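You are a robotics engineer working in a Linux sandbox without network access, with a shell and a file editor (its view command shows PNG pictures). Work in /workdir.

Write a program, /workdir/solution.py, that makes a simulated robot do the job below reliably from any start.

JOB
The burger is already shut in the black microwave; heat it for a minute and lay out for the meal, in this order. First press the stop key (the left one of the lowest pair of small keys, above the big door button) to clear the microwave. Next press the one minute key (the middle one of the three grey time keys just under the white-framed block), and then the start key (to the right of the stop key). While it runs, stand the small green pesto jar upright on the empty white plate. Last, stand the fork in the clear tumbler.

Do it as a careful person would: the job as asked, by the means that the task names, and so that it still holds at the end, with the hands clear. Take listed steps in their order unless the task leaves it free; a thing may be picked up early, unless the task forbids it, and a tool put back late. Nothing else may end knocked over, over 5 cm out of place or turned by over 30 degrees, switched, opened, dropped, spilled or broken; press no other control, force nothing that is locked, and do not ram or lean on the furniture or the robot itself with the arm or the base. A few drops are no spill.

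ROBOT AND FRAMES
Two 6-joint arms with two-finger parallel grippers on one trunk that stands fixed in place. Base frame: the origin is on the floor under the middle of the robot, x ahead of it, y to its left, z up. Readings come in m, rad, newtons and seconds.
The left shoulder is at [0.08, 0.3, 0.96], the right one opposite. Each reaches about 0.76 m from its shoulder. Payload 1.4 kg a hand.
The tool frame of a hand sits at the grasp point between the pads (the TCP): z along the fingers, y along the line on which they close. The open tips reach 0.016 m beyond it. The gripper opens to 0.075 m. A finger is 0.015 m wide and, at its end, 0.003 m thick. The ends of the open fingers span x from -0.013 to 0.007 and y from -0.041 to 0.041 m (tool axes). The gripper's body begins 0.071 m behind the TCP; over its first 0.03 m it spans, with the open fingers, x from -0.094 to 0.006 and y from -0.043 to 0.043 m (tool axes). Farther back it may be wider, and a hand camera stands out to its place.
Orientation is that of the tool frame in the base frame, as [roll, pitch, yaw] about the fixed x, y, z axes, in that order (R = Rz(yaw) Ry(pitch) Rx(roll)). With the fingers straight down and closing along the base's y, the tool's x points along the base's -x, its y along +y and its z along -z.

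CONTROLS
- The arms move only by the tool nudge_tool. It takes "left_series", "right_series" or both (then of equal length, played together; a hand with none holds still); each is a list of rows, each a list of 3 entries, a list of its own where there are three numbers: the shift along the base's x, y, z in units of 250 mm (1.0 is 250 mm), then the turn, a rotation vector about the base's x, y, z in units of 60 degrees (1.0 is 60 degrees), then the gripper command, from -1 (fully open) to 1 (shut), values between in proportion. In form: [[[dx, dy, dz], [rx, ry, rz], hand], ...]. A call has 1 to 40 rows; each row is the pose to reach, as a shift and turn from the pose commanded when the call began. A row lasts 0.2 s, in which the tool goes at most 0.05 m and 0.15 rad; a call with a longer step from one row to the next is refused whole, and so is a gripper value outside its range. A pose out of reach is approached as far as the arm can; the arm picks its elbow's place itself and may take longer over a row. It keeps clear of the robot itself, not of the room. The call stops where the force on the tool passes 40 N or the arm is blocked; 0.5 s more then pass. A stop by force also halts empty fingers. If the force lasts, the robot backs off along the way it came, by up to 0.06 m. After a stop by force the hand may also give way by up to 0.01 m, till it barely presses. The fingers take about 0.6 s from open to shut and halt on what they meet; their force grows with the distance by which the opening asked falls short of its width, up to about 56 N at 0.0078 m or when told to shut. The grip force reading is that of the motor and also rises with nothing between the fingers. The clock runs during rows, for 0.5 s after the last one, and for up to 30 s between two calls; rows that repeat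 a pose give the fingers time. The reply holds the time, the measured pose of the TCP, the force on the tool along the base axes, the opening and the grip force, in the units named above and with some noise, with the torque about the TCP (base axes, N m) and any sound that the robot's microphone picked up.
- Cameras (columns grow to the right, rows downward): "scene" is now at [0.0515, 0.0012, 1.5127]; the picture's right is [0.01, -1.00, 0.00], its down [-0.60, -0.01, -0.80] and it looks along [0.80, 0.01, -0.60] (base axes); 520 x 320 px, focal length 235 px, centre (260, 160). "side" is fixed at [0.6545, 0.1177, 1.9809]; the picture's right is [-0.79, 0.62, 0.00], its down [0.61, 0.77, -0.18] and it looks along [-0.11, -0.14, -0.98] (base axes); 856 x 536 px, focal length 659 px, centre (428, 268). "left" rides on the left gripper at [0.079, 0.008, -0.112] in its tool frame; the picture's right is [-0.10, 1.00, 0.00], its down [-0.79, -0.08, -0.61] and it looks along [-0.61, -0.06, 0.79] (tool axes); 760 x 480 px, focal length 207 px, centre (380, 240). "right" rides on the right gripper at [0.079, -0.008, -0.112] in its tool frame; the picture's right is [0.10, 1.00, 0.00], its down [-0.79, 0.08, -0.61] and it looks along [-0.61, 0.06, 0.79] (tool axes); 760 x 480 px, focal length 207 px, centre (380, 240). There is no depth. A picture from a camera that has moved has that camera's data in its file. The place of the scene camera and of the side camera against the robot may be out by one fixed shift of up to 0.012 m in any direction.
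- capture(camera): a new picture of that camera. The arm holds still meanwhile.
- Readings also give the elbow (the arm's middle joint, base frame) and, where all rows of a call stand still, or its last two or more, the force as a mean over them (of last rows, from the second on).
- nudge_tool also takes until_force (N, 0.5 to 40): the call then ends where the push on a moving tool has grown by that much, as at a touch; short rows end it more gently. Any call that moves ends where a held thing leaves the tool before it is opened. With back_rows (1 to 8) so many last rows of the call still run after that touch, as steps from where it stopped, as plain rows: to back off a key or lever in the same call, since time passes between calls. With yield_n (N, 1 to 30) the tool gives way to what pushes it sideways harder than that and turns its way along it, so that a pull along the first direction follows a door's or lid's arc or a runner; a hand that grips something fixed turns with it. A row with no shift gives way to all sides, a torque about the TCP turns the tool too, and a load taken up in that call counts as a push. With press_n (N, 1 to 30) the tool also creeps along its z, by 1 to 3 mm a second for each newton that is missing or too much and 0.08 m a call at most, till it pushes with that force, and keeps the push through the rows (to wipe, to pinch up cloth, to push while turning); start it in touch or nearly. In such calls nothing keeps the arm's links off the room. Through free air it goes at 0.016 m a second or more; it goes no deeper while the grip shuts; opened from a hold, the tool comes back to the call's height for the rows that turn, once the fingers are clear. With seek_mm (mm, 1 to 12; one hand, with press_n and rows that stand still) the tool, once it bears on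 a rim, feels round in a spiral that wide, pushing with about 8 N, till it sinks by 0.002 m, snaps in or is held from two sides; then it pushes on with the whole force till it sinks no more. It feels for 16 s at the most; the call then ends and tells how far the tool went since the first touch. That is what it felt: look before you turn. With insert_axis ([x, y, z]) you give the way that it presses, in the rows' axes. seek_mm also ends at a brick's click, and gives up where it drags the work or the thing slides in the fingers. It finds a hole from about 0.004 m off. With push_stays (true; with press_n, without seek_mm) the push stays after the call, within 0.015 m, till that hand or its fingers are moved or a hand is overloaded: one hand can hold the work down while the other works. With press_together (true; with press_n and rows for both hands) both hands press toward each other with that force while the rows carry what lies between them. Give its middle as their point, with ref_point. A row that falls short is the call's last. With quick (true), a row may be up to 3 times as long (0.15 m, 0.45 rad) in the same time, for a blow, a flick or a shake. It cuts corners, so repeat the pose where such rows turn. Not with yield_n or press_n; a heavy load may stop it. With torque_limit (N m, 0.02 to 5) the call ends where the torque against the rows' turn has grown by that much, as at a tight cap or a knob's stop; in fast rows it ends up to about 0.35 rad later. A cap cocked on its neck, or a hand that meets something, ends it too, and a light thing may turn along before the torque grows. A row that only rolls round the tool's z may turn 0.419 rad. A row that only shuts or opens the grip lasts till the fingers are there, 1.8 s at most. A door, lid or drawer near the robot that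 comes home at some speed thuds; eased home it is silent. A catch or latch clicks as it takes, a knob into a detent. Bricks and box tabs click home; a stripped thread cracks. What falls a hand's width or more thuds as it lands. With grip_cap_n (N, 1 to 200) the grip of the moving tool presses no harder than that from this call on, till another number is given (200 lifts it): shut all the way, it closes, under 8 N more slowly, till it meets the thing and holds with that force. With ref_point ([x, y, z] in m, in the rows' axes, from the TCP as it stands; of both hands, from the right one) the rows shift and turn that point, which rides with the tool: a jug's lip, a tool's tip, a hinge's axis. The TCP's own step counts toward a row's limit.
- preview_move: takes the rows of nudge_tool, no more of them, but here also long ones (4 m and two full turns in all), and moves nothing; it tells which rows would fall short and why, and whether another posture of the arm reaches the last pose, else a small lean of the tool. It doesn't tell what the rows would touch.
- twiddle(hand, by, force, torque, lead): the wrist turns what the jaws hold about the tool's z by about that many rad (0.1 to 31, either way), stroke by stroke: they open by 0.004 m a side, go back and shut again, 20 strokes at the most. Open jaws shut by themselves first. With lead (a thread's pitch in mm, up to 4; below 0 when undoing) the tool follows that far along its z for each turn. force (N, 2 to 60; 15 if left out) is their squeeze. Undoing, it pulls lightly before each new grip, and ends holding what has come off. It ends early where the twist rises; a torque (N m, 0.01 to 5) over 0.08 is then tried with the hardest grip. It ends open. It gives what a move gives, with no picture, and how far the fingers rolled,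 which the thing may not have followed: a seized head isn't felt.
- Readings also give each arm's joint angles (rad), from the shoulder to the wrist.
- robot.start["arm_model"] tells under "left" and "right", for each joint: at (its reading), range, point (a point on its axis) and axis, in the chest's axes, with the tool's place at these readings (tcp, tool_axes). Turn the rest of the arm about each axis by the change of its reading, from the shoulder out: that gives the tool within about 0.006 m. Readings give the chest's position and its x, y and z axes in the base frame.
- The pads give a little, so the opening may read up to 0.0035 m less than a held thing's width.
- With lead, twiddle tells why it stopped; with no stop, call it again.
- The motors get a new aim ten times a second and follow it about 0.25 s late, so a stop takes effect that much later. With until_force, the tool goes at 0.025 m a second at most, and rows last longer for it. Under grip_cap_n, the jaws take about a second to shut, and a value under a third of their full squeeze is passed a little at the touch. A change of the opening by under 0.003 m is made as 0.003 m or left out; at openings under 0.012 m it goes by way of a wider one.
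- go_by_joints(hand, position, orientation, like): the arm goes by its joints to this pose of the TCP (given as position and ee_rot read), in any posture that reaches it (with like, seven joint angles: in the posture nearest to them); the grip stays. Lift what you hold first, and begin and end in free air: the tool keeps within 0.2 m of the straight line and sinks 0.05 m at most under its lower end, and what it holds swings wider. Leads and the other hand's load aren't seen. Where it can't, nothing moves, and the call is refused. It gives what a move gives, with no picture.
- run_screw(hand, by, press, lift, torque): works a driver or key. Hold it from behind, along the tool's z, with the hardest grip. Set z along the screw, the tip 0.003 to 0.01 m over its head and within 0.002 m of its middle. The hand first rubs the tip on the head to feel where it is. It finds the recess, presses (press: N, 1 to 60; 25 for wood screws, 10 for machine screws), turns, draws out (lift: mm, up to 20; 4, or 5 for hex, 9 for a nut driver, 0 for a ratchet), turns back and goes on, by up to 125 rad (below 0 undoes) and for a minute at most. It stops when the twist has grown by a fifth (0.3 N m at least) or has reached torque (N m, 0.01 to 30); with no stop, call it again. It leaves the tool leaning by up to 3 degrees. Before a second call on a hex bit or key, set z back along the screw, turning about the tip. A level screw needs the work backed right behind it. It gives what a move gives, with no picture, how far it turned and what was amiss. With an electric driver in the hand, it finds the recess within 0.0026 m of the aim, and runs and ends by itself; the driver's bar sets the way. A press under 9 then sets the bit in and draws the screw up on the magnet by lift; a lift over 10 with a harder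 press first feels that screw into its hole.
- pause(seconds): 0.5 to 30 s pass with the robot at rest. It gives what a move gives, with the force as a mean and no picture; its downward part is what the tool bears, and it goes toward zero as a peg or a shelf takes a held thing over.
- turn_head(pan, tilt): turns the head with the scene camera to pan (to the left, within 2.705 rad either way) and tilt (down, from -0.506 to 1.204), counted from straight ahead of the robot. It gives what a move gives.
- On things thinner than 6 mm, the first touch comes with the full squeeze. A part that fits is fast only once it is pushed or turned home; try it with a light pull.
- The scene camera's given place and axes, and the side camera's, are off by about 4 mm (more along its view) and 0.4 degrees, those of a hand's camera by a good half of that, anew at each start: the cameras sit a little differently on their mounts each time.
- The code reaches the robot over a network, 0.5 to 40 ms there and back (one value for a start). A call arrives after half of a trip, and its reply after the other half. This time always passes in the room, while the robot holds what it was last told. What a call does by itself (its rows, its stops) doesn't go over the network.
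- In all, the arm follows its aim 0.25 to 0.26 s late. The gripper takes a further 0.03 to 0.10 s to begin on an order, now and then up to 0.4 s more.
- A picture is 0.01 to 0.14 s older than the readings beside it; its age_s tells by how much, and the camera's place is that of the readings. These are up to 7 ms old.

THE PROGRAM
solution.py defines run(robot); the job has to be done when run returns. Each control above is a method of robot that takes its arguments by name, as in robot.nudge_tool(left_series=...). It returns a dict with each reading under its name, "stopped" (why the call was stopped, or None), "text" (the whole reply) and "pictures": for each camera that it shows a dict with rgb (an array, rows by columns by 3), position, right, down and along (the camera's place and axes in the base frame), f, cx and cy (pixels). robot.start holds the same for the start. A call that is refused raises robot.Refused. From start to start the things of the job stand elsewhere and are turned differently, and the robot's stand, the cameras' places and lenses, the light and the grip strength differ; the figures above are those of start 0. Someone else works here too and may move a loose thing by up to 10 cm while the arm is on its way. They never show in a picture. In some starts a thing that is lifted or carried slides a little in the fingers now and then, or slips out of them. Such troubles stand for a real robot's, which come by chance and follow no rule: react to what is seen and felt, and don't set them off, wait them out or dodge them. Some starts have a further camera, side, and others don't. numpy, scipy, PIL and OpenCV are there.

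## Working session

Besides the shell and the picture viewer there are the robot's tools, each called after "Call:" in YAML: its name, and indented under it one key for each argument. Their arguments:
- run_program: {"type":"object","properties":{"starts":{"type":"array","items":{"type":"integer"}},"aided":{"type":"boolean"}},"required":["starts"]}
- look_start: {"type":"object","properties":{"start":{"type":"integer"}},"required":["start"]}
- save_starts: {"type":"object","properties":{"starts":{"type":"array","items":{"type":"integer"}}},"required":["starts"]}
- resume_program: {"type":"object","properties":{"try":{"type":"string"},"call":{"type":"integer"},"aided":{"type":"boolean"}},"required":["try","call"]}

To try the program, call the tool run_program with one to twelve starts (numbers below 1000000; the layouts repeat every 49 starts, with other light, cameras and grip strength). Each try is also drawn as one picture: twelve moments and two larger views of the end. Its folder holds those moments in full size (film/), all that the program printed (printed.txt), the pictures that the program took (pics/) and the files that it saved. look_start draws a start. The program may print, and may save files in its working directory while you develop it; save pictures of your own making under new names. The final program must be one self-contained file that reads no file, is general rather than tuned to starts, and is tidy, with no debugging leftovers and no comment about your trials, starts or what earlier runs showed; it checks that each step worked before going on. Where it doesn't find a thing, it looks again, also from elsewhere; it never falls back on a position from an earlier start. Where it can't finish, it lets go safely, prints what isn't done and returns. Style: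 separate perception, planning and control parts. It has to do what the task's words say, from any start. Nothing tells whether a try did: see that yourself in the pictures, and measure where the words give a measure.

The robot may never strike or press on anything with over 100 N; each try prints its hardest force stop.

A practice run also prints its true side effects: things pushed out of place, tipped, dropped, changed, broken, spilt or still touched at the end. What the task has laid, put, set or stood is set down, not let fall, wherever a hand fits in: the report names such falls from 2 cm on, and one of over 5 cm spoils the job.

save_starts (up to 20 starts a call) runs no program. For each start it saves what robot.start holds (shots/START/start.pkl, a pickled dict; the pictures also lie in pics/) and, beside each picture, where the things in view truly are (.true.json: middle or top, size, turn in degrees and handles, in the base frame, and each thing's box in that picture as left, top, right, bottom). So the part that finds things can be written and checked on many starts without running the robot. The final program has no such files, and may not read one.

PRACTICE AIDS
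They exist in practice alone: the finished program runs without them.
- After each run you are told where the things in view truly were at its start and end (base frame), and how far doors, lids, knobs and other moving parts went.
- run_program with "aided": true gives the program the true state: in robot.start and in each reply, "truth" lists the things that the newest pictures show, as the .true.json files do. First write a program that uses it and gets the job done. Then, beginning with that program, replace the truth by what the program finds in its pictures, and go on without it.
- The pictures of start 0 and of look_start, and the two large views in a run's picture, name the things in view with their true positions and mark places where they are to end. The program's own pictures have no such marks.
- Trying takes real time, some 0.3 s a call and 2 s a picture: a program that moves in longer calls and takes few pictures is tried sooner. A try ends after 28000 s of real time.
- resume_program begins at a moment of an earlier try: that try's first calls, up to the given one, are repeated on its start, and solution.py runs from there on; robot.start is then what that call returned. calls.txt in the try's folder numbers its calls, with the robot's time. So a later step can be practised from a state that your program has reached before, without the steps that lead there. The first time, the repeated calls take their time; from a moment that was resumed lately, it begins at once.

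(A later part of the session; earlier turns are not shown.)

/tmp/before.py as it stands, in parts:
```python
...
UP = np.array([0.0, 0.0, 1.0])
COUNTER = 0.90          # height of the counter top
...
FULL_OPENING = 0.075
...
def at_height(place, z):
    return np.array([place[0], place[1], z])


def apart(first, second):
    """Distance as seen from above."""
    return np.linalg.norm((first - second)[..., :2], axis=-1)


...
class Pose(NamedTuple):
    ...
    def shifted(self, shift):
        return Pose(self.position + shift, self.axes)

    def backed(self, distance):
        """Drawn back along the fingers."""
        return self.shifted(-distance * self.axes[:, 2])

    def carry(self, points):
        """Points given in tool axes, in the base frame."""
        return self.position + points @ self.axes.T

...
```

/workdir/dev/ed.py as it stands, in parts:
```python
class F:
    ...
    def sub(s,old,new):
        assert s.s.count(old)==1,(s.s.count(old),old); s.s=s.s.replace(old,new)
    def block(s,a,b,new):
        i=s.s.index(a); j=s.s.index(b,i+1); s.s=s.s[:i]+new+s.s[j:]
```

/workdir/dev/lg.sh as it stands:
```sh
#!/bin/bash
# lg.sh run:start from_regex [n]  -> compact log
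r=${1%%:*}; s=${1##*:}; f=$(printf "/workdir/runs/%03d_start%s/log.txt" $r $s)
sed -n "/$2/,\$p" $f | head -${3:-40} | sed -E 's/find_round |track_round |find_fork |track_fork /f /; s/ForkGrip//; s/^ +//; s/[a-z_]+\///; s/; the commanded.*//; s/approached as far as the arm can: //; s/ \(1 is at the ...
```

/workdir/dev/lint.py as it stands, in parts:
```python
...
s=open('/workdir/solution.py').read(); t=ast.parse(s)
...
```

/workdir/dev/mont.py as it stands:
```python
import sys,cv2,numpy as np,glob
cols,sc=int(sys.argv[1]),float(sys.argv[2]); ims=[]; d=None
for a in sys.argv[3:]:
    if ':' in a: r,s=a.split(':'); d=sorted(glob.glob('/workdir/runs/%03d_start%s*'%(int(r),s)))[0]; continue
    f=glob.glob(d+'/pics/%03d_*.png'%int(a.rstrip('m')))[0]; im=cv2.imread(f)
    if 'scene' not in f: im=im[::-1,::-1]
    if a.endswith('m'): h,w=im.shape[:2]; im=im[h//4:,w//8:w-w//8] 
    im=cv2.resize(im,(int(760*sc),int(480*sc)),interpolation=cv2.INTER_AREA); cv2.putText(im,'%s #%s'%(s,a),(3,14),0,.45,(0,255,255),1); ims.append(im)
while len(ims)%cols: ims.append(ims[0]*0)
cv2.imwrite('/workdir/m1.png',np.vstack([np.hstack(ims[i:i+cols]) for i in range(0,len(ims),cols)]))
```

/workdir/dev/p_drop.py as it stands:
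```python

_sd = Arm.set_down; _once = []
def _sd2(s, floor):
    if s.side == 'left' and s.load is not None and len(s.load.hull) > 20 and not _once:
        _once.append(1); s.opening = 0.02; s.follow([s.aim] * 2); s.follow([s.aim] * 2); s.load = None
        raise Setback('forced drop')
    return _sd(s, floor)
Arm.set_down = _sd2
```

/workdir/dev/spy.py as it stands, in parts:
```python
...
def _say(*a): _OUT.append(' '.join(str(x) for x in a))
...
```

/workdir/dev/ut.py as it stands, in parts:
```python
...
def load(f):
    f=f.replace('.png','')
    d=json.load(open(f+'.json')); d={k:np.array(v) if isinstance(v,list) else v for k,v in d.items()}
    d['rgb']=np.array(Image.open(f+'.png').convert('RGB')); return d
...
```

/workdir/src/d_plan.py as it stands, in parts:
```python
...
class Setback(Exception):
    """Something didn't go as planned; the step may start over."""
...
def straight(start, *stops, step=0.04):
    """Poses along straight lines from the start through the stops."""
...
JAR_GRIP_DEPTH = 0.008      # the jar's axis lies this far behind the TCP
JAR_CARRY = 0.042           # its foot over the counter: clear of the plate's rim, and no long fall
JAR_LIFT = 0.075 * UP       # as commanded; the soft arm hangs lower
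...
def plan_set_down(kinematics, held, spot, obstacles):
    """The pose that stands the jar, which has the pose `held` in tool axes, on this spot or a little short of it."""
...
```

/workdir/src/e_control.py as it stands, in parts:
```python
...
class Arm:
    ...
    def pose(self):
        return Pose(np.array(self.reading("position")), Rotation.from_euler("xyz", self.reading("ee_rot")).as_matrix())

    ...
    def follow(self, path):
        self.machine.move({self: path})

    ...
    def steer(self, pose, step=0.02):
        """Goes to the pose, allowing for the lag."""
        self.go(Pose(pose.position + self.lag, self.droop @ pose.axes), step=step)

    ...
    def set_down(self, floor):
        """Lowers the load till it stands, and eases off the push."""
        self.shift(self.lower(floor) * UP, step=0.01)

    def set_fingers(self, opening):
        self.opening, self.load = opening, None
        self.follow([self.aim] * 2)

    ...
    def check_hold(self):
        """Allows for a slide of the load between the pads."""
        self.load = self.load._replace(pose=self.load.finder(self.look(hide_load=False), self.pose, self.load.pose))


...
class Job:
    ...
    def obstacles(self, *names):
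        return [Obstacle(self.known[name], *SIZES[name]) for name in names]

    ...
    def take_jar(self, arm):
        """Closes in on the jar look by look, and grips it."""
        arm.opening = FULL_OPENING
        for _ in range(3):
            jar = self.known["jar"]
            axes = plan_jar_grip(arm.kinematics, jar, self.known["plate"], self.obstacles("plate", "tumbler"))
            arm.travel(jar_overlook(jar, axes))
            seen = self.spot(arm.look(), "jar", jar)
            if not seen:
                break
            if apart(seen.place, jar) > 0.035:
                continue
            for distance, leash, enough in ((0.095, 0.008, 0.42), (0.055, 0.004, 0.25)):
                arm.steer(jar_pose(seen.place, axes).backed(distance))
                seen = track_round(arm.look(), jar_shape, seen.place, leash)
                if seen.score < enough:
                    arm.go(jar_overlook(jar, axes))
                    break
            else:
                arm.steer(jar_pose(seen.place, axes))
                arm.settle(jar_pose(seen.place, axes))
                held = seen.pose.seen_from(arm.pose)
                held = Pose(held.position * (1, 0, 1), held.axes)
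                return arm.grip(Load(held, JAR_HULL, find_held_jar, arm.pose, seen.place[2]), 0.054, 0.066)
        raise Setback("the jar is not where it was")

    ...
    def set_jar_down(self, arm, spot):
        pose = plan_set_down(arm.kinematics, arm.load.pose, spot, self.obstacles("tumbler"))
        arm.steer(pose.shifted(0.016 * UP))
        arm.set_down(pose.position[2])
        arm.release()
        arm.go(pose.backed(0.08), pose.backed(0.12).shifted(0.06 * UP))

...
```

View /workdir/m1.png

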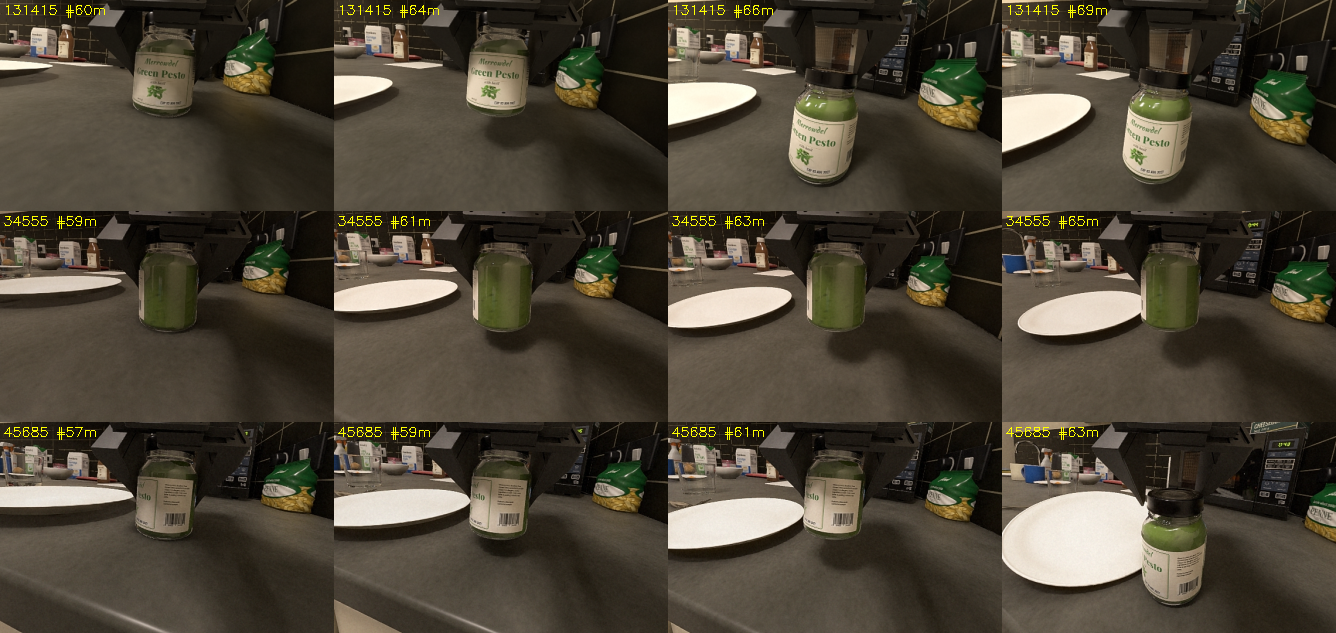

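```bash
cd /workdir && sed -n 42,102p runs/021_start34555/calls.txt | sed 's/ s nudge_tool/n/; s/ s capture/c/; s/^[0-9]* //' | tr '\n' ' '; echo; bash dev/lg.sh 19:495 'leave_keys' 60 | grep -E '^[0-9]' | tail -n +1 | cut -d' ' -f1-4 | tr '\n' ';' | cut -c1-900; grep -n -A32 'def carry_jar' src/e_control.py | head -22
```

```text
34.6n 38.7n 38.7c 40.5n 40.5c 41.8n 41.9c 43.2n 44.4n 44.4c 44.5c 46.2n 46.2c 47.5n 47.5c 49.0n 49.0c 51.0n 52.0n 53.1n 55.1n 55.1c 55.3c 57.2n 57.3c 59.2n 59.2c 60.7n 60.8c 62.1n 63.8n 63.8c 63.9c 65.6n 65.7c 67.1n 67.1c 68.5n 68.6c 69.9n 69.9c 71.2n 71.2c 72.3n 72.4c 72.8c 74.2n 75.1n 76.1n 76.8n 77.6n 78.3n 79.1n 79.8n 80.8n 82.1n 83.9n 83.9c 86.9n 87.0c 87.3c 
31 leave_keys R n2;35 travel R n17;37 steer R n5;38 steer R n3;40 steer R n3;41 set_fingers R n2;43 steer R n3;44 steer R n2;46 steer R n3;47 steer R n3;48 steer R n2;50 steer R n2;51 steer R n2;52 steer R n1;53 lower R n1;54 lower R n2;55 lower R n1;55 lower R n1;56 lower R n1;57 lower R n1;58 set_down R n2;59 set_fingers R n2;61 set_jar_down R n6;63 park R n9;67 travel L n9;69 travel L n6;73 steer L n4;75 steer L n2;78 steer L n1;78 lower L n1;79 lower L n1;80 lower L n1;81 set_fingers L n2;82 take_fork L n4;84 travel L n8;86 place_fork L n4;88 steer L n2;89 steer L n3;
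426:    def carry_jar(self, arm, place):
427-        """Brings the jar low over the place; in short stretches, so that it drags nothing far if it slides down."""
428-        spot = at_height(place, arm.load.ground)
429-        for _ in range(24):
430-            arm.check_hold()
431-            here, low = arm.pose, arm.load.ground + JAR_CARRY - arm.pose.carry(arm.load.pose.position)[2]
432-            goal = plan_set_down(arm.kinematics, arm.load.pose, spot, self.obstacles("tumbler"))
433-            if low > 0.014:
434-                arm.steer(here.shifted(low * UP), step=0.015)
435-            elif apart(here.position, goal.position) > 0.015:
436-                stop = straight(here, goal, step=0.06)[0]
437-                arm.steer(Pose(at_height(stop.position, goal.position[2] + JAR_CARRY), stop.axes), step=0.025)
438-            else:
439-                return
440-        raise Setback("the jar does not come along")
441-
442-    def set_jar_down(self, arm, spot):
443-        pose = plan_set_down(arm.kinematics, arm.load.pose, spot, self.obstacles("tumbler"))
444-        arm.steer(pose.shifted(0.016 * UP))
445-        arm.set_down(pose.position[2])
446-        arm.release()
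447-        arm.go(pose.backed(0.08), pose.backed(0.12).shifted(0.06 * UP))
```

```bash
cd /workdir && PYTHONPATH=dev python - <<'EOF'
from ed import F
with F('src/d_plan.py') as f:
    f.sub('''JAR_CARRY = 0.042 ''','''JAR_WIDTHS = 0.054, 0.066   # of a grip on its body; the neck and the lid are narrower
JAR_CARRY = 0.042 ''')
with F('src/e_control.py') as f:
    f.sub('''seen.place[2]), 0.054, 0.066)''','''seen.place[2]), *JAR_WIDTHS)''')
    f.block('''    def carry_jar(''','''    def set_jar_down(''','''    def regrip_jar(self, arm, foot):
        """Stands the jar down where it hangs, and takes it anew."""
        arm.set_down(arm.pose.position[2] - foot[2] + arm.load.ground)
        arm.set_fingers(FULL_OPENING)
        arm.steer(arm.pose.backed(0.08))
        self.known["jar"] = at_height(foot, COUNTER)
        self.take_jar(arm)

    def carry_jar(self, arm, place):
        """Brings the jar low over the place; in short stretches, so that it drags nothing far if it slides down.

        Once it has slid to its neck or lid, it goes no farther than it must to stand on something flat.
        """
        for _ in range(24):
            arm.check_hold()
            here, spot, weak = arm.pose, at_height(place, arm.load.ground), arm.width < JAR_WIDTHS[0]
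            foot = here.carry(arm.load.pose.position)
            low, from_plate = spot[2] + JAR_CARRY - foot[2], apart(foot, self.known["plate"])
            goal = plan_set_down(arm.kinematics, arm.load.pose, spot, self.obstacles("tumbler"))
            if weak and from_plate > 0.135:
                self.regrip_jar(arm, foot)
            elif weak and from_plate < 0.05:
                return
            elif low > 0.014:
                arm.steer(here.shifted(low * UP), step=0.015)
            elif apart(here.position, goal.position) > 0.015:
                stop = straight(here, goal, step=0.06)[0]
                arm.steer(Pose(at_height(stop.position, goal.position[2] + JAR_CARRY), stop.axes), step=0.025)
            else:
                return
        raise Setback("the jar does not come along")

''')
EOF
cat > dev/p_slip.py <<'EOF'

# dev: loosen the grip during one stretch of the jar's carry; stop after the jar
import sys as _s2
_st = Arm.steer; _C = {}
def _st2(s, pose, step=0.02):
    if _s2._getframe(1).f_code.co_name == 'carry_jar' and _C.get('k') is not None:
        _C['k'] -= 1
        if _C['k'] <= 0:
            _C['k'] = None
            path = straight(s.aim, Pose(pose.position + s.lag, s.droop @ pose.axes), step=step); path += path[-1:] * 2
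            rows0 = s.rows; j = np.random.default_rng().integers(0, 2)
            def rows(p):
                r = rows0(p)
                for i in (j, j + 1): r[i][2] = 1 - 2 * 0.062 / FULL_OPENING
                return r
            s.rows = rows
            _say('   FORCED SLIP', j)
            try: return s.follow(path)
            finally: del s.rows
    return _st(s, pose, step)
Arm.steer = _st2
_gr = Job.get_ready
def _gr2(s): _C['k'] = int(np.random.default_rng().integers(2, 8)); _gr(s)
Job.get_ready = _gr2
Job.stand_fork = Job.finish = lambda s: None
EOF
python build.py dev/p_slip.py && python dev/lint.py 200 | head -3
```

```text
unused arg plate_shape distance
unused import time
unused arg _t s
```

Call:
run_program:
  starts: [131415,34555,45685,453,430,433,436,437,499,503]
  aided: true

```text
start 131415: the program ran to its end; ended at 150 s after 153 calls; force stops 0; side effects: mustard jar tipped; picture: runs/022_start131415/film.png
truly, at the start (base frame, m): stop key middle [0.804, -0.289, 0.976], slid to -0.0 (shut 0.0, open 0.001); one min key middle [0.798, -0.309, 1.046], slid to -0.0 (shut 0.0, open 0.001); start key middle [0.793, -0.327, 0.977], slid to -0.0 (shut 0.0, open 0.001); green pesto jar middle [0.528, -0.259, 0.943], turned -85.0 degrees; side plate middle [0.511, 0.029, 0.91], turned -167.0 degrees; fork middle [0.456, 0.338, 0.911], turned -175.0 degrees; tumbler middle [0.591, 0.23, 0.946], turned -154.0 degrees; lid middle [0.528, -0.259, 0.983], turned -85.0 degrees; top drawer middle [0.592, 0.467, 0.779], slid to 0.0 (shut 0.0, open 0.475); right cupboard door middle [0.394, -0.135, 0.51], turned to 0.0 degrees (shut 0.0, open 108.0); pasta bag middle [0.714, -0.409, 0.962], turned -180.0 degrees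; second drawer middle [0.592, 0.467, 0.635], slid to 0.0 (shut 0.0, open 0.475)
truly, at the end (base frame, m): stop key middle [0.804, -0.289, 0.976], slid to -0.0 (shut 0.0, open 0.001); one min key middle [0.798, -0.309, 1.046], slid to -0.0 (shut 0.0, open 0.001); start key middle [0.793, -0.327, 0.977], slid to -0.0 (shut 0.0, open 0.001); green pesto jar middle [0.443, -0.22, 0.929], turned -53.0 degrees; side plate middle [0.511, 0.029, 0.91], turned -167.0 degrees; fork middle [0.456, 0.338, 0.911], turned -175.0 degrees; tumbler middle [0.591, 0.23, 0.946], turned -154.0 degrees; lid middle [0.411, -0.244, 0.929], turned -53.0 degrees
truly, parts that move: stop key slides from 0 (shut) to 1 (open) mm: -0 at the start, -0 to -0 on the way, -0 at the end; one min key slides from 0 (shut) to 1 (open) mm: -0 at the start, -0 to -0 on the way, -0 at the end; start key slides from 0 (shut) to 1 (open) mm: -0 at the start, -0 to -0 on the way, -0 at the end; top drawer slides from 0 (shut) to 475 (open) mm: 0 at the start, 0 to 0 on the way, 0 at the end; right cupboard door turns from 0 (shut) to 108 (open) degrees: 0 at the start, 0 to 0 on the way, 0 at the end; second drawer slides from 0 (shut) to 475 (open) mm: 0 at the start, 0 to 0 on the way, 0 at the end; thaw by weight key slides from 0 (shut) to 1 (open) mm: -0 at the start, -0 to -0 on the way, -0 at the end; pizza key slides from 0 (shut) to 1 (open) mm: -0 at the start, -0 to -0 on the way, -0 at the end
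Setback: the jar is not where it was.
Setback: the jar is not to be seen.
Setback: the jar is not to be seen.
Setback: the jar is not to be seen.
Setback: the jar is not to be seen.
Not done: standing the jar on the plate, standing the fork in the tumbler, waiting for the microwave (the jar

start 34555: the program ran to its end; ended at 154 s after 155 calls; force stops 0; side effects: mustard jar tipped; mustard jar was dropped, not set down; picture: runs/022_start34555/film.png
truly, at the start (base frame, m): stop key middle [0.804, -0.289, 0.976], slid to -0.0 (shut 0.0, open 0.001); one min key middle [0.798, -0.309, 1.046], slid to -0.0 (shut 0.0, open 0.001); start key middle [0.793, -0.327, 0.977], slid to -0.0 (shut 0.0, open 0.001); green pesto jar middle [0.453, -0.212, 0.943], turned 129.0 degrees; side plate middle [0.507, 0.004, 0.91], turned -5.0 degrees; fork middle [0.397, 0.286, 0.911], turned -114.0 degrees; tumbler middle [0.592, 0.337, 0.946], turned -25.0 degrees; lid middle [0.453, -0.212, 0.983], turned 128.0 degrees; top drawer middle [0.592, 0.467, 0.779], slid to 0.0 (shut 0.0, open 0.475); second drawer middle [0.592, 0.467, 0.635], slid to 0.0 (shut 0.0, open 0.475); right cupboard door middle [0.394, -0.135, 0.51], turned to 0.0 degrees (shut 0.0, open 108.0); pasta bag middle [0.714, -0.409, 0.962], turned -180.0 degrees
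truly, at the end (base frame, m): stop key middle [0.804, -0.289, 0.976], slid to -0.0 (shut 0.0, open 0.001); one min key middle [0.798, -0.309, 1.046], slid to -0.0 (shut 0.0, open 0.001); start key middle [0.793, -0.327, 0.977], slid to -0.0 (shut 0.0, open 0.001); green pesto jar middle [0.38, -0.187, 0.93], turned 109.0 degrees; side plate middle [0.508, 0.005, 0.91], turned -5.0 degrees; fork middle [0.397, 0.286, 0.911], turned -114.0 degrees; tumbler middle [0.592, 0.337, 0.946], turned -25.0 degrees; lid middle [0.342, -0.2, 0.93], turned 109.0 degrees
truly, parts that move: stop key slides from 0 (shut) to 1 (open) mm: -0 at the start, -0 to -0 on the way, -0 at the end; one min key slides from 0 (shut) to 1 (open) mm: -0 at the start, -0 to -0 on the way, -0 at the end; start key slides from 0 (shut) to 1 (open) mm: -0 at the start, -0 to -0 on the way, -0 at the end; top drawer slides from 0 (shut) to 475 (open) mm: 0 at the start, 0 to 0 on the way, 0 at the end; second drawer slides from 0 (shut) to 475 (open) mm: 0 at the start, 0 to 0 on the way, 0 at the end; right cupboard door turns from 0 (shut) to 108 (open) degrees: 0 at the start, 0 to 0 on the way, 0 at the end; microwave wall switch turns from -10 (shut) to 10 (open) degrees: 10 at the start, 10 to 10 on the way, 10 at the end; pizza key slides from 0 (shut) to 1 (open) mm: -0 at the start, -0 to -0 on the way, -0 at the end
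Setback: the jar is not seen standing on the plate.
Setback: the jar is not to be seen.
Setback: the jar is not to be seen.
Setback: the jar is not to be seen.
Setback: the jar is not to be seen.
Not done: standing the jar on the plate, standing the fork in the tumbler, waiting for the microwave (the jar

start 45685: the program ran to its end; ended at 70 s after 83 calls; force stops 0; side effects: none; picture: runs/022_start45685/film.png
truly, at the start (base frame, m): stop key middle [0.754, -0.389, 0.976], slid to -0.0 (shut 0.0, open 0.001); one min key middle [0.748, -0.409, 1.046], slid to -0.0 (shut 0.0, open 0.001); start key middle [0.743, -0.427, 0.977], slid to -0.0 (shut 0.0, open 0.001); green pesto jar middle [0.389, -0.248, 0.943], turned -145.0 degrees; side plate middle [0.414, -0.083, 0.91], turned -85.0 degrees; fork middle [0.406, 0.14, 0.911], turned -71.0 degrees; tumbler middle [0.517, 0.221, 0.946], turned -50.0 degrees; lid middle [0.389, -0.248, 0.983], turned -145.0 degrees; top drawer middle [0.542, 0.367, 0.779], slid to 0.0 (shut 0.0, open 0.475); cheese slice middle [0.645, 0.54, 0.909]; cheese saucer middle [0.645, 0.54, 0.91], turned -90.0 degrees; microwave wall switch middle [0.666, -0.539, 1.046], turned to 10.0 degrees (shut -10.0, open 10.0); pasta bag middle [0.664, -0.509, 0.962], turned -180.0 degrees
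truly, at the end (base frame, m): stop key middle [0.754, -0.389, 0.976], slid to -0.0 (shut 0.0, open 0.001); one min key middle [0.748, -0.409, 1.046], slid to -0.0 (shut 0.0, open 0.001); start key middle [0.743, -0.427, 0.977], slid to -0.0 (shut 0.0, open 0.001); green pesto jar middle [0.416, -0.088, 0.949], turned -76.0 degrees; side plate middle [0.42, -0.051, 0.91], turned -91.0 degrees; fork middle [0.406, 0.144, 0.911], turned -70.0 degrees; tumbler middle [0.517, 0.221, 0.946], turned -50.0 degrees; lid middle [0.416, -0.088, 0.989], turned -76.0 degrees
truly, parts that move: stop key slides from 0 (shut) to 1 (open) mm: -0 at the start, -0 to -0 on the way, -0 at the end; one min key slides from 0 (shut) to 1 (open) mm: -0 at the start, -0 to -0 on the way, -0 at the end; start key slides from 0 (shut) to 1 (open) mm: -0 at the start, -0 to -0 on the way, -0 at the end; top drawer slides from 0 (shut) to 475 (open) mm: 0 at the start, 0 to 0 on the way, 0 at the end; microwave wall switch turns from -10 (shut) to 10 (open) degrees: 10 at the start, 10 to 10 on the way, 10 at the end; thaw by weight key slides from 0 (shut) to 1 (open) mm: -0 at the start, -0 to -0 on the way, -0 at the end; pizza key slides from 0 (shut) to 1 (open) mm: -0 at the start, -0 to -0 on the way, -0 at the end; baked potato key slides from 0 (shut) to 1 (open) mm: -0 at the start, -0 to -0 on the way, -0 at the end
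Done.

start 453: the program ran to its end; ended at 151 s after 156 calls; force stops 0; side effects: mustard jar tipped; picture: runs/022_start453/film.png
truly, at the start (base frame, m): one min key middle [0.798, -0.309, 1.046], slid to -0.0 (shut 0.0, open 0.001); start key middle [0.793, -0.327, 0.977], slid to -0.0 (shut 0.0, open 0.001); green pesto jar middle [0.589, -0.247, 0.943], turned 98.0 degrees; side plate middle [0.547, 0.031, 0.91], turned -19.0 degrees; fork middle [0.501, 0.301, 0.911], turned 81.0 degrees; tumbler middle [0.603, 0.234, 0.946], turned 92.0 degrees; lid middle [0.589, -0.247, 0.983], turned 98.0 degrees; top drawer middle [0.592, 0.467, 0.779], slid to 0.0 (shut 0.0, open 0.475); second drawer middle [0.592, 0.467, 0.635], slid to 0.0 (shut 0.0, open 0.475); right cupboard door middle [0.394, -0.135, 0.51], turned to 0.0 degrees (shut 0.0, open 108.0); pasta bag middle [0.714, -0.409, 0.962], turned -180.0 degrees
truly, at the end (base frame, m): stop key middle [0.804, -0.289, 0.976], slid to -0.0 (shut 0.0, open 0.001); one min key middle [0.798, -0.309, 1.046], slid to -0.0 (shut 0.0, open 0.001); start key middle [0.793, -0.327, 0.977], slid to -0.0 (shut 0.0, open 0.001); green pesto jar middle [0.461, -0.323, 0.929], turned 46.0 degrees; side plate middle [0.547, 0.031, 0.91], turned -19.0 degrees; fork middle [0.501, 0.301, 0.911], turned 81.0 degrees; tumbler middle [0.603, 0.234, 0.946], turned 92.0 degrees; lid middle [0.432, -0.295, 0.929], turned 46.0 degrees
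truly, parts that move: one min key slides from 0 (shut) to 1 (open) mm: -0 at the start, -0 to -0 on the way, -0 at the end; start key slides from 0 (shut) to 1 (open) mm: -0 at the start, -0 to -0 on the way, -0 at the end; top drawer slides from 0 (shut) to 475 (open) mm: 0 at the start, 0 to 0 on the way, 0 at the end; second drawer slides from 0 (shut) to 475 (open) mm: 0 at the start, 0 to 0 on the way, 0 at the end; right cupboard door turns from 0 (shut) to 108 (open) degrees: 0 at the start, 0 to 0 on the way, 0 at the end; stop key slides from 0 (shut) to 1 (open) mm: -0 at the start, -0 to -0 on the way, -0 at the end; thaw by weight key slides from 0 (shut) to 1 (open) mm: -0 at the start, -0 to -0 on the way, -0 at the end; pizza key slides from 0 (shut) to 1 (open) mm: -0 at the start, -0 to -0 on the way, -0 at the end
Setback: the jar is not where it was.
Setback: the jar is not where it was.
Setback: the jar is not to be seen.
Setback: the jar is not where it was.
Setback: the jar is not to be seen.
Setback: the jar is not where it was.
Not done: standing the jar on the plate, standing the fork in the tumbler, waiting for the microwave (the jar

start 430: the program ran to its end; ended at 158 s after 159 calls; force stops 0; side effects: mustard jar tipped; mustard jar was dropped, not set down; picture: runs/022_start430/film.png
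truly, at the start (base frame, m): stop key middle [0.804, -0.289, 0.976], slid to -0.0 (shut 0.0, open 0.001); one min key middle [0.798, -0.309, 1.046], slid to -0.0 (shut 0.0, open 0.001); start key middle [0.793, -0.327, 0.977], slid to -0.0 (shut 0.0, open 0.001); green pesto jar middle [0.524, -0.289, 0.943], turned -119.0 degrees; side plate middle [0.472, -0.004, 0.91], turned 57.0 degrees; fork middle [0.433, 0.295, 0.911], turned 134.0 degrees; tumbler middle [0.59, 0.21, 0.946], turned -90.0 degrees; lid middle [0.524, -0.289, 0.983], turned -120.0 degrees; top drawer middle [0.592, 0.467, 0.779], slid to 0.0 (shut 0.0, open 0.475); right cupboard door middle [0.394, -0.135, 0.51], turned to 0.0 degrees (shut 0.0, open 108.0); pasta bag middle [0.714, -0.409, 0.962], turned -180.0 degrees; second drawer middle [0.592, 0.467, 0.635], slid to 0.0 (shut 0.0, open 0.475)
truly, at the end (base frame, m): stop key middle [0.804, -0.289, 0.976], slid to -0.0 (shut 0.0, open 0.001); one min key middle [0.798, -0.309, 1.046], slid to -0.0 (shut 0.0, open 0.001); start key middle [0.793, -0.327, 0.977], slid to -0.0 (shut 0.0, open 0.001); green pesto jar middle [0.439, -0.315, 0.929], turned -71.0 degrees; side plate middle [0.472, -0.004, 0.91], turned 57.0 degrees; fork middle [0.433, 0.295, 0.911], turned 134.0 degrees; tumbler middle [0.59, 0.21, 0.946], turned -90.0 degrees; lid middle [0.4, -0.327, 0.928], turned -71.0 degrees
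truly, parts that move: stop key slides from 0 (shut) to 1 (open) mm: -0 at the start, -0 to -0 on the way, -0 at the end; one min key slides from 0 (shut) to 1 (open) mm: -0 at the start, -0 to -0 on the way, -0 at the end; start key slides from 0 (shut) to 1 (open) mm: -0 at the start, -0 to -0 on the way, -0 at the end; top drawer slides from 0 (shut) to 475 (open) mm: 0 at the start, 0 to 0 on the way, 0 at the end; right cupboard door turns from 0 (shut) to 108 (open) degrees: 0 at the start, 0 to 0 on the way, 0 at the end; second drawer slides from 0 (shut) to 475 (open) mm: 0 at the start, 0 to 0 on the way, 0 at the end; pizza key slides from 0 (shut) to 1 (open) mm: -0 at the start, -0 to -0 on the way, -0 at the end; thaw by weight key slides from 0 (shut) to 1 (open) mm: -0 at the start, -0 to -0 on the way, -0 at the end
Setback: the jar is not where it was.
Setback: the jar is not to be seen.
Setback: the jar is not to be seen.
Setback: the jar is not to be seen.
Setback: the jar is not to be seen.
Not done: standing the jar on the plate, standing the fork in the tumbler, waiting for the microwave (the jar

start 433: the program ran to its end; ended at 154 s after 153 calls; force stops 0; side effects: mustard jar/cap on the floor; mustard jar broken; mustard jar/cap was pushed out of place; mustard jar was dropped, not set down; mustard jar/cap was dropped, not set down; picture: runs/022_start433/film.png
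truly, at the start (base frame, m): stop key middle [0.804, -0.289, 0.976], slid to -0.0 (shut 0.0, open 0.001); one min key middle [0.798, -0.309, 1.046], slid to -0.0 (shut 0.0, open 0.001); start key middle [0.793, -0.327, 0.977], slid to -0.0 (shut 0.0, open 0.001); green pesto jar middle [0.411, -0.229, 0.943], turned -33.0 degrees; side plate middle [0.526, 0.0, 0.91], turned 50.0 degrees; fork middle [0.513, 0.199, 0.911], turned -173.0 degrees; tumbler middle [0.559, 0.302, 0.946], turned 13.0 degrees; lid middle [0.411, -0.229, 0.983], turned -33.0 degrees; top drawer middle [0.592, 0.467, 0.779], slid to 0.0 (shut 0.0, open 0.475); second drawer middle [0.592, 0.467, 0.635], slid to 0.0 (shut 0.0, open 0.475); pasta bag middle [0.714, -0.409, 0.962], turned -180.0 degrees
truly, at the end (base frame, m): stop key middle [0.804, -0.289, 0.976], slid to -0.0 (shut 0.0, open 0.001); one min key middle [0.798, -0.309, 1.046], slid to -0.0 (shut 0.0, open 0.001); start key middle [0.793, -0.327, 0.977], slid to -0.0 (shut 0.0, open 0.001); green pesto jar middle [8.208, -28.458, -60.007], turned -95.0 degrees; side plate middle [0.526, 0.0, 0.91], turned 50.0 degrees; fork middle [0.513, 0.199, 0.911], turned -173.0 degrees; tumbler middle [0.559, 0.302, 0.946], turned 13.0 degrees
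truly, parts that move: stop key slides from 0 (shut) to 1 (open) mm: -0 at the start, -0 to -0 on the way, -0 at the end; one min key slides from 0 (shut) to 1 (open) mm: -0 at the start, -0 to -0 on the way, -0 at the end; start key slides from 0 (shut) to 1 (open) mm: -0 at the start, -0 to -0 on the way, -0 at the end; top drawer slides from 0 (shut) to 475 (open) mm: 0 at the start, 0 to 0 on the way, 0 at the end; second drawer slides from 0 (shut) to 475 (open) mm: 0 at the start, 0 to 0 on the way, 0 at the end; thaw by weight key slides from 0 (shut) to 1 (open) mm: -0 at the start, -0 to -0 on the way, -0 at the end; pizza key slides from 0 (shut) to 1 (open) mm: -0 at the start, -0 to -0 on the way, -0 at the end; ready meal key slides from 0 (shut) to 1 (open) mm: -0 at the start, -0 to -0 on the way, -0 at the end
Setback: the jar is not where it was.
Setback: the jar is not to be seen.
Setback: the jar is not to be seen.
Setback: the jar is not to be seen.
Setback: the jar is not to be seen.
Not done: standing the jar on the plate, standing the fork in the tumbler, waiting for the microwave (the jar

start 436: the program ran to its end; ended at 141 s after 168 calls; force stops 0; side effects: none; picture: runs/022_start436/film.png
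truly, at the start (base frame, m): stop key middle [0.804, -0.289, 0.976], slid to -0.0 (shut 0.0, open 0.001); one min key middle [0.798, -0.309, 1.046], slid to -0.0 (shut 0.0, open 0.001); start key middle [0.793, -0.327, 0.977], slid to -0.0 (shut 0.0, open 0.001); green pesto jar middle [0.51, -0.185, 0.943], turned -27.0 degrees; side plate middle [0.46, 0.041, 0.91], turned 170.0 degrees; fork middle [0.551, 0.313, 0.911], turned 169.0 degrees; tumbler middle [0.59, 0.21, 0.946], turned -90.0 degrees; lid middle [0.51, -0.185, 0.983], turned -28.0 degrees; top drawer middle [0.592, 0.467, 0.779], slid to 0.0 (shut 0.0, open 0.475); second drawer middle [0.592, 0.467, 0.635], slid to 0.0 (shut 0.0, open 0.475); right cupboard door middle [0.394, -0.135, 0.51], turned to 0.0 degrees (shut 0.0, open 108.0); pasta bag middle [0.714, -0.409, 0.962], turned -180.0 degrees
truly, at the end (base frame, m): stop key middle [0.804, -0.289, 0.976], slid to -0.0 (shut 0.0, open 0.001); one min key middle [0.798, -0.309, 1.046], slid to -0.0 (shut 0.0, open 0.001); start key middle [0.793, -0.327, 0.977], slid to -0.0 (shut 0.0, open 0.001); green pesto jar middle [0.472, -0.024, 0.954], turned -30.0 degrees; side plate middle [0.461, 0.041, 0.91], turned 169.0 degrees; fork middle [0.551, 0.313, 0.911], turned 169.0 degrees; tumbler middle [0.59, 0.21, 0.946], turned -90.0 degrees; lid middle [0.469, -0.009, 0.991], turned -30.0 degrees
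truly, parts that move: stop key slides from 0 (shut) to 1 (open) mm: -0 at the start, -0 to -0 on the way, -0 at the end; one min key slides from 0 (shut) to 1 (open) mm: -0 at the start, -0 to -0 on the way, -0 at the end; start key slides from 0 (shut) to 1 (open) mm: -0 at the start, -0 to -0 on the way, -0 at the end; top drawer slides from 0 (shut) to 475 (open) mm: 0 at the start, 0 to 0 on the way, 0 at the end; second drawer slides from 0 (shut) to 475 (open) mm: 0 at the start, 0 to 0 on the way, 0 at the end; right cupboard door turns from 0 (shut) to 108 (open) degrees: 0 at the start, 0 to 0 on the way, 0 at the end; pizza key slides from 0 (shut) to 1 (open) mm: -0 at the start, -0 to -0 on the way, -0 at the end; thaw by weight key slides from 0 (shut) to 1 (open) mm: -0 at the start, -0 to -0 on the way, -0 at the end
Setback: the plate is not where it was.
Setback: the jar is not where it was.
Setback: the jar is not where it was.
Setback: the jar is not where it was.
Setback: the jar is not where it was.
Not done: standing the jar on the plate, standing the fork in the tumbler, waiting for the microwave (the jar

start 437: the program ran to its end; ended at 68 s after 75 calls; force stops 0; side effects: none; picture: runs/022_start437/film.png
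truly, at the start (base frame, m): stop key middle [0.804, -0.289, 0.976], slid to -0.0 (shut 0.0, open 0.001); one min key middle [0.798, -0.309, 1.046], slid to -0.0 (shut 0.0, open 0.001); start key middle [0.793, -0.327, 0.977], slid to -0.0 (shut 0.0, open 0.001); green pesto jar middle [0.475, -0.19, 0.943], turned -19.0 degrees; side plate middle [0.58, 0.016, 0.91], turned -178.0 degrees; fork middle [0.482, 0.282, 0.911], turned -76.0 degrees; tumbler middle [0.586, 0.229, 0.946], turned 125.0 degrees; lid middle [0.475, -0.19, 0.983], turned -19.0 degrees; top drawer middle [0.592, 0.467, 0.779], slid to 0.0 (shut 0.0, open 0.475); second drawer middle [0.592, 0.467, 0.635], slid to 0.0 (shut 0.0, open 0.475); right cupboard door middle [0.394, -0.135, 0.51], turned to 0.0 degrees (shut 0.0, open 108.0); pasta bag middle [0.714, -0.409, 0.962], turned -180.0 degrees
truly, at the end (base frame, m): stop key middle [0.804, -0.289, 0.976], slid to -0.0 (shut 0.0, open 0.001); one min key middle [0.798, -0.309, 1.046], slid to -0.0 (shut 0.0, open 0.001); start key middle [0.793, -0.327, 0.977], slid to -0.0 (shut 0.0, open 0.001); green pesto jar middle [0.551, -0.012, 0.949], turned -4.0 degrees; side plate middle [0.58, 0.016, 0.91], turned -178.0 degrees; fork middle [0.482, 0.282, 0.911], turned -76.0 degrees; tumbler middle [0.586, 0.229, 0.946], turned 125.0 degrees
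truly, parts that move: stop key slides from 0 (shut) to 1 (open) mm: -0 at the start, -0 to -0 on the way, -0 at the end; one min key slides from 0 (shut) to 1 (open) mm: -0 at the start, -0 to -0 on the way, -0 at the end; start key slides from 0 (shut) to 1 (open) mm: -0 at the start, -0 to -0 on the way, -0 at the end; top drawer slides from 0 (shut) to 475 (open) mm: 0 at the start, 0 to 0 on the way, 0 at the end; second drawer slides from 0 (shut) to 475 (open) mm: 0 at the start, 0 to 0 on the way, 0 at the end; right cupboard door turns from 0 (shut) to 108 (open) degrees: 0 at the start, 0 to 0 on the way, 0 at the end; microwave wall switch turns from -10 (shut) to 10 (open) degrees: 10 at the start, 10 to 10 on the way, 10 at the end; thaw by weight key slides from 0 (shut) to 1 (open) mm: -0 at the start, -0 to -0 on the way, -0 at the end
Done.

start 499: the program ran to its end; ended at 154 s after 154 calls; force stops 0; side effects: mustard jar tipped; picture: runs/022_start499/film.png
truly, at the start (base frame, m): stop key middle [0.804, -0.289, 0.976], slid to -0.0 (shut 0.0, open 0.001); one min key middle [0.798, -0.309, 1.046], slid to -0.0 (shut 0.0, open 0.001); start key middle [0.793, -0.327, 0.977], slid to -0.0 (shut 0.0, open 0.001); green pesto jar middle [0.532, -0.276, 0.943], turned -90.0 degrees; side plate middle [0.454, 0.018, 0.91], turned 95.0 degrees; fork middle [0.478, 0.294, 0.911], turned -74.0 degrees; tumbler middle [0.6, 0.264, 0.946], turned -59.0 degrees; lid middle [0.532, -0.276, 0.983], turned -90.0 degrees; top drawer middle [0.592, 0.467, 0.779], slid to 0.0 (shut 0.0, open 0.475); second drawer middle [0.592, 0.467, 0.635], slid to 0.0 (shut 0.0, open 0.475); right cupboard door middle [0.394, -0.135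, 0.51], turned to 0.0 degrees (shut 0.0, open 108.0); pasta bag middle [0.714, -0.409, 0.962], turned -180.0 degrees
truly, at the end (base frame, m): stop key middle [0.804, -0.289, 0.976], slid to -0.0 (shut 0.0, open 0.001); one min key middle [0.798, -0.309, 1.046], slid to -0.0 (shut 0.0, open 0.001); start key middle [0.793, -0.327, 0.977], slid to -0.0 (shut 0.0, open 0.001); green pesto jar middle [0.428, -0.234, 0.93], turned -67.0 degrees; side plate middle [0.454, 0.018, 0.91], turned 95.0 degrees; fork middle [0.478, 0.294, 0.911], turned -74.0 degrees; tumbler middle [0.6, 0.264, 0.946], turned -59.0 degrees; lid middle [0.391, -0.249, 0.93], turned -67.0 degrees
truly, parts that move: stop key slides from 0 (shut) to 1 (open) mm: -0 at the start, -0 to -0 on the way, -0 at the end; one min key slides from 0 (shut) to 1 (open) mm: -0 at the start, -0 to -0 on the way, -0 at the end; start key slides from 0 (shut) to 1 (open) mm: -0 at the start, -0 to -0 on the way, -0 at the end; top drawer slides from 0 (shut) to 475 (open) mm: 0 at the start, 0 to 0 on the way, 0 at the end; second drawer slides from 0 (shut) to 475 (open) mm: 0 at the start, 0 to 0 on the way, 0 at the end; right cupboard door turns from 0 (shut) to 108 (open) degrees: 0 at the start, 0 to 0 on the way, 0 at the end; thaw by weight key slides from 0 (shut) to 1 (open) mm: -0 at the start, -0 to -0 on the way, -0 at the end; pizza key slides from 0 (shut) to 1 (open) mm: -0 at the start, -0 to -0 on the way, -0 at the end
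Setback: the jar is not where it was.
Setback: the jar is not to be seen.
Setback: the jar is not to be seen.
Setback: the jar is not to be seen.
Setback: the jar is not to be seen.
Not done: standing the jar on the plate, standing the fork in the tumbler, waiting for the microwave (the jar

start 503: the program ran to its end; ended at 151 s after 154 calls; force stops 0; side effects: mustard jar tipped; mustard jar was dropped, not set down; picture: runs/022_start503/film.png
truly, at the start (base frame, m): stop key middle [0.754, -0.339, 0.976], slid to -0.0 (shut 0.0, open 0.001); one min key middle [0.748, -0.359, 1.046], slid to -0.0 (shut 0.0, open 0.001); start key middle [0.743, -0.377, 0.977], slid to -0.0 (shut 0.0, open 0.001); green pesto jar middle [0.51, -0.339, 0.943], turned 115.0 degrees; side plate middle [0.494, -0.02, 0.91], turned 103.0 degrees; fork middle [0.357, 0.273, 0.911], turned -114.0 degrees; tumbler middle [0.535, 0.25, 0.946], turned -89.0 degrees; lid middle [0.51, -0.339, 0.983], turned 115.0 degrees; pasta bag middle [0.664, -0.459, 0.962], turned -180.0 degrees; microwave wall switch middle [0.666, -0.489, 1.046], turned to 10.0 degrees (shut -10.0, open 10.0); ten sec key middle [0.742, -0.379, 1.046], slid to -0.0 (shut 0.0, open 0.001); cook power key middle [0.748, -0.359, 1.031], slid to -0.0 (shut 0.0, open 0.001); weight up key middle [0.744, -0.374, 1.012], slid to -0.0 (shut 0.0, open 0.001); ready meal key middle [0.742, -0.379, 1.065], slid to -0.0 (shut 0.0, open 0.001); hot drink key middle [0.748, -0.359, 1.065], slid to -0.0 (shut 0.0, open 0.001); time of day key middle [0.744, -0.374, 0.997], slid to -0.0 (shut 0.0, open 0.001)
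truly, at the end (base frame, m): stop key middle [0.754, -0.339, 0.976], slid to -0.0 (shut 0.0, open 0.001); one min key middle [0.748, -0.359, 1.046], slid to -0.0 (shut 0.0, open 0.001); start key middle [0.743, -0.377, 0.977], slid to -0.0 (shut 0.0, open 0.001); green pesto jar middle [0.413, -0.296, 0.929], turned 107.0 degrees; side plate middle [0.494, -0.02, 0.91], turned 103.0 degrees; fork middle [0.357, 0.273, 0.911], turned -114.0 degrees; tumbler middle [0.535, 0.25, 0.946], turned -89.0 degrees; lid middle [0.375, -0.309, 0.928], turned 107.0 degrees; microwave wall switch middle [0.666, -0.489, 1.046], turned to 10.0 degrees (shut -10.0, open 10.0)
truly, parts that move: stop key slides from 0 (shut) to 1 (open) mm: -0 at the start, -0 to -0 on the way, -0 at the end; one min key slides from 0 (shut) to 1 (open) mm: -0 at the start, -0 to -0 on the way, -0 at the end; start key slides from 0 (shut) to 1 (open) mm: -0 at the start, -0 to -0 on the way, -0 at the end; microwave wall switch turns from -10 (shut) to 10 (open) degrees: 10 at the start, 10 to 10 on the way, 10 at the end; ten sec key slides from 0 (shut) to 1 (open) mm: -0 at the start, -0 to -0 on the way, -0 at the end; cook power key slides from 0 (shut) to 1 (open) mm: -0 at the start, -0 to -0 on the way, -0 at the end; weight up key slides from 0 (shut) to 1 (open) mm: -0 at the start, -0 to -0 on the way, -0 at the end; ready meal key slides from 0 (shut) to 1 (open) mm: -0 at the start, -0 to -0 on the way, -0 at the end
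Setback: the jar is not where it was.
Setback: the jar is not to be seen.
Setback: the jar is not to be seen.
Setback: the jar is not to be seen.
Setback: the jar is not to be seen.
Not done: standing the jar on the plate, standing the fork in the tumbler, waiting for the microwave (the jar
```

```bash
cd /workdir
for s in 131415 430 499 503; do echo == $s; bash dev/lg.sh 22:$s 'FORCED' 13 | sed -E 's/ F\([^)]*\)//; s/ R n/ n/' | cut -c1-130; done
```

```text
== 131415
FORCED SLIP 1
47 _st2 n5 d(-2 50 -1) p(532 -155 996) w0 lag1 in(115 -37 -31) tilt90/p40
49 lower n3 d(0 0 -16) p(535 -155 986) w0 lag7 in(108 -37 -41) tilt90/p39
50 lower n3 d(0 0 -16) p(536 -155 971) w0 lag7 in(97 -37 -52) tilt90/p39
51 lower n3 d(0 0 -16) p(536 -155 954) w0 lag7 in(84 -37 -62) tilt90/p40
52 lower n3 d(0 0 -16) p(537 -155 939) w0 lag7 in(73 -37 -73) tilt90/p39
53 lower n1 d(0 0 -6) p(537 -153 937) w0 lag12 in(72 -37 -75) tilt90/p39
54 lower n1 d(0 0 -6) p(537 -154 926) w0 lag6 in(61 -37 -80) tilt90/p39
54 lower n1 d(0 0 -6) p(537 -153 921) w0 lag7 in(58 -38 -84) tilt90/p39
55 lower n1 d(0 0 -6) p(537 -153 914) w0 lag7 in(53 -37 -88) tilt90/p40
56 lower n1 d(0 0 -6) p(538 -153 910) w0 lag9 in(51 -34 -91) tilt90/p39
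TRUE green pesto jar (449 -215 929) y -60 tilt 90 [0.893, 0.965]
57 lower n1 d(0 0 -6) p(540 -153 911) w0 lag16 in(50 -34 -92) tilt90/p38
== 430
FORCED SLIP 0
53 _st2 n5 d(-12 58 4) p(526 -230 1004) w0 lag-3 in(120 -48 -23) tilt90/p41
55 lower n3 d(0 0 -16) p(526 -231 992) w0 lag1 in(111 -47 -32) tilt90/p41
56 lower n3 d(0 0 -16) p(527 -230 981) w0 lag6 in(102 -47 -40) tilt90/p40
57 lower n3 d(0 0 -16) p(526 -230 964) w0 lag5 in(89 -47 -51) tilt90/p40
58 lower n3 d(0 0 -16) p(526 -230 949) w0 lag6 in(77 -48 -61) tilt90/p40
59 lower n1 d(0 0 -6) p(526 -230 946) w0 lag9 in(75 -48 -63) tilt90/p40
60 lower n1 d(0 0 -6) p(528 -229 939) w0 lag8 in(68 -44 -67) tilt90/p40
TRUE green pesto jar (442 -288 930) y -74 tilt 90 [0.896, 0.964]
60 lower n1 d(0 0 -6) p(527 -230 930) w0 lag5 in(61 -43 -71) tilt90/p40
61 lower n1 d(0 0 -6) p(528 -229 925) w0 lag5 in(57 -44 -74) tilt90/p40
62 lower n1 d(0 0 -6) p(528 -230 921) w0 lag7 in(53 -44 -77) tilt90/p40
63 lower n1 d(0 0 -6) p(528 -229 920) w0 lag13 in(52 -47 -77) tilt90/p39
== 499
FORCED SLIP 0
51 _st2 n5 d(-12 51 2) p(505 -122 990) w0 lag-8 in(120 -50 -46) tilt90/p41
52 lower n3 d(0 0 -16) p(506 -122 982) w0 lag0 in(114 -50 -54) tilt90/p40
53 lower n3 d(0 0 -16) p(507 -122 973) w0 lag7 in(107 -50 -62) tilt90/p39
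54 lower n3 d(0 0 -16) p(507 -122 956) w0 lag7 in(94 -51 -72) tilt90/p39
56 lower n3 d(0 0 -16) p(507 -122 940) w0 lag6 in(81 -51 -82) tilt90/p39
56 lower n1 d(0 0 -6) p(507 -122 933) w0 lag5 in(76 -51 -86) tilt90/p39
57 lower n1 d(0 0 -6) p(507 -121 928) w0 lag6 in(72 -51 -90) tilt90/p39
58 lower n1 d(0 0 -6) p(507 -122 921) w0 lag5 in(67 -51 -94) tilt90/p39
59 lower n1 d(0 0 -6) p(508 -121 915) w0 lag5 in(63 -52 -98) tilt90/p39
59 lower n1 d(0 0 -6) p(508 -121 914) w0 lag10 in(61 -52 -101) tilt90/p39
60 lower n1 d(0 0 -6) p(509 -121 913) w0 lag15 in(61 -51 -102) tilt90/p38
61 set_down n2 d(0 0 10) p(510 -122 914) w0 lag6 in(61 -51 -101) tilt90/p38
== 503
FORCED SLIP 0
50 _st2 n5 d(-1 55 -6) p(513 -234 998) w0 lag0 in(124 -48 -37) tilt90/p41
51 lower n3 d(0 0 -16) p(514 -235 987) w0 lag5 in(115 -47 -47) tilt90/p40
52 lower n3 d(0 0 -16) p(514 -233 971) w0 lag5 in(103 -49 -58) tilt90/p40
53 lower n3 d(0 0 -16) p(514 -233 955) w0 lag5 in(91 -49 -67) tilt90/p40
54 lower n2 d(0 0 -11) p(515 -234 944) w0 lag6 in(83 -48 -76) tilt90/p40
55 lower n1 d(0 0 -6) p(514 -234 938) w0 lag6 in(78 -49 -79) tilt90/p40
56 lower n1 d(0 0 -6) p(514 -234 933) w0 lag7 in(75 -47 -81) tilt90/p40
56 lower n1 d(0 0 -6) p(514 -234 925) w0 lag5 in(69 -45 -85) tilt91/p40
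TRUE green pesto jar (412 -294 929) y 103 tilt 91 [0.886, 0.972]
57 lower n1 d(0 0 -6) p(514 -234 920) w0 lag6 in(65 -45 -90) tilt91/p40
58 lower n1 d(0 0 -6) p(515 -234 919) w0 lag11 in(64 -45 -91) tilt91/p40
59 lower n1 d(0 0 -6) p(517 -233 919) w0 lag17 in(64 -46 -93) tilt91/p39
```

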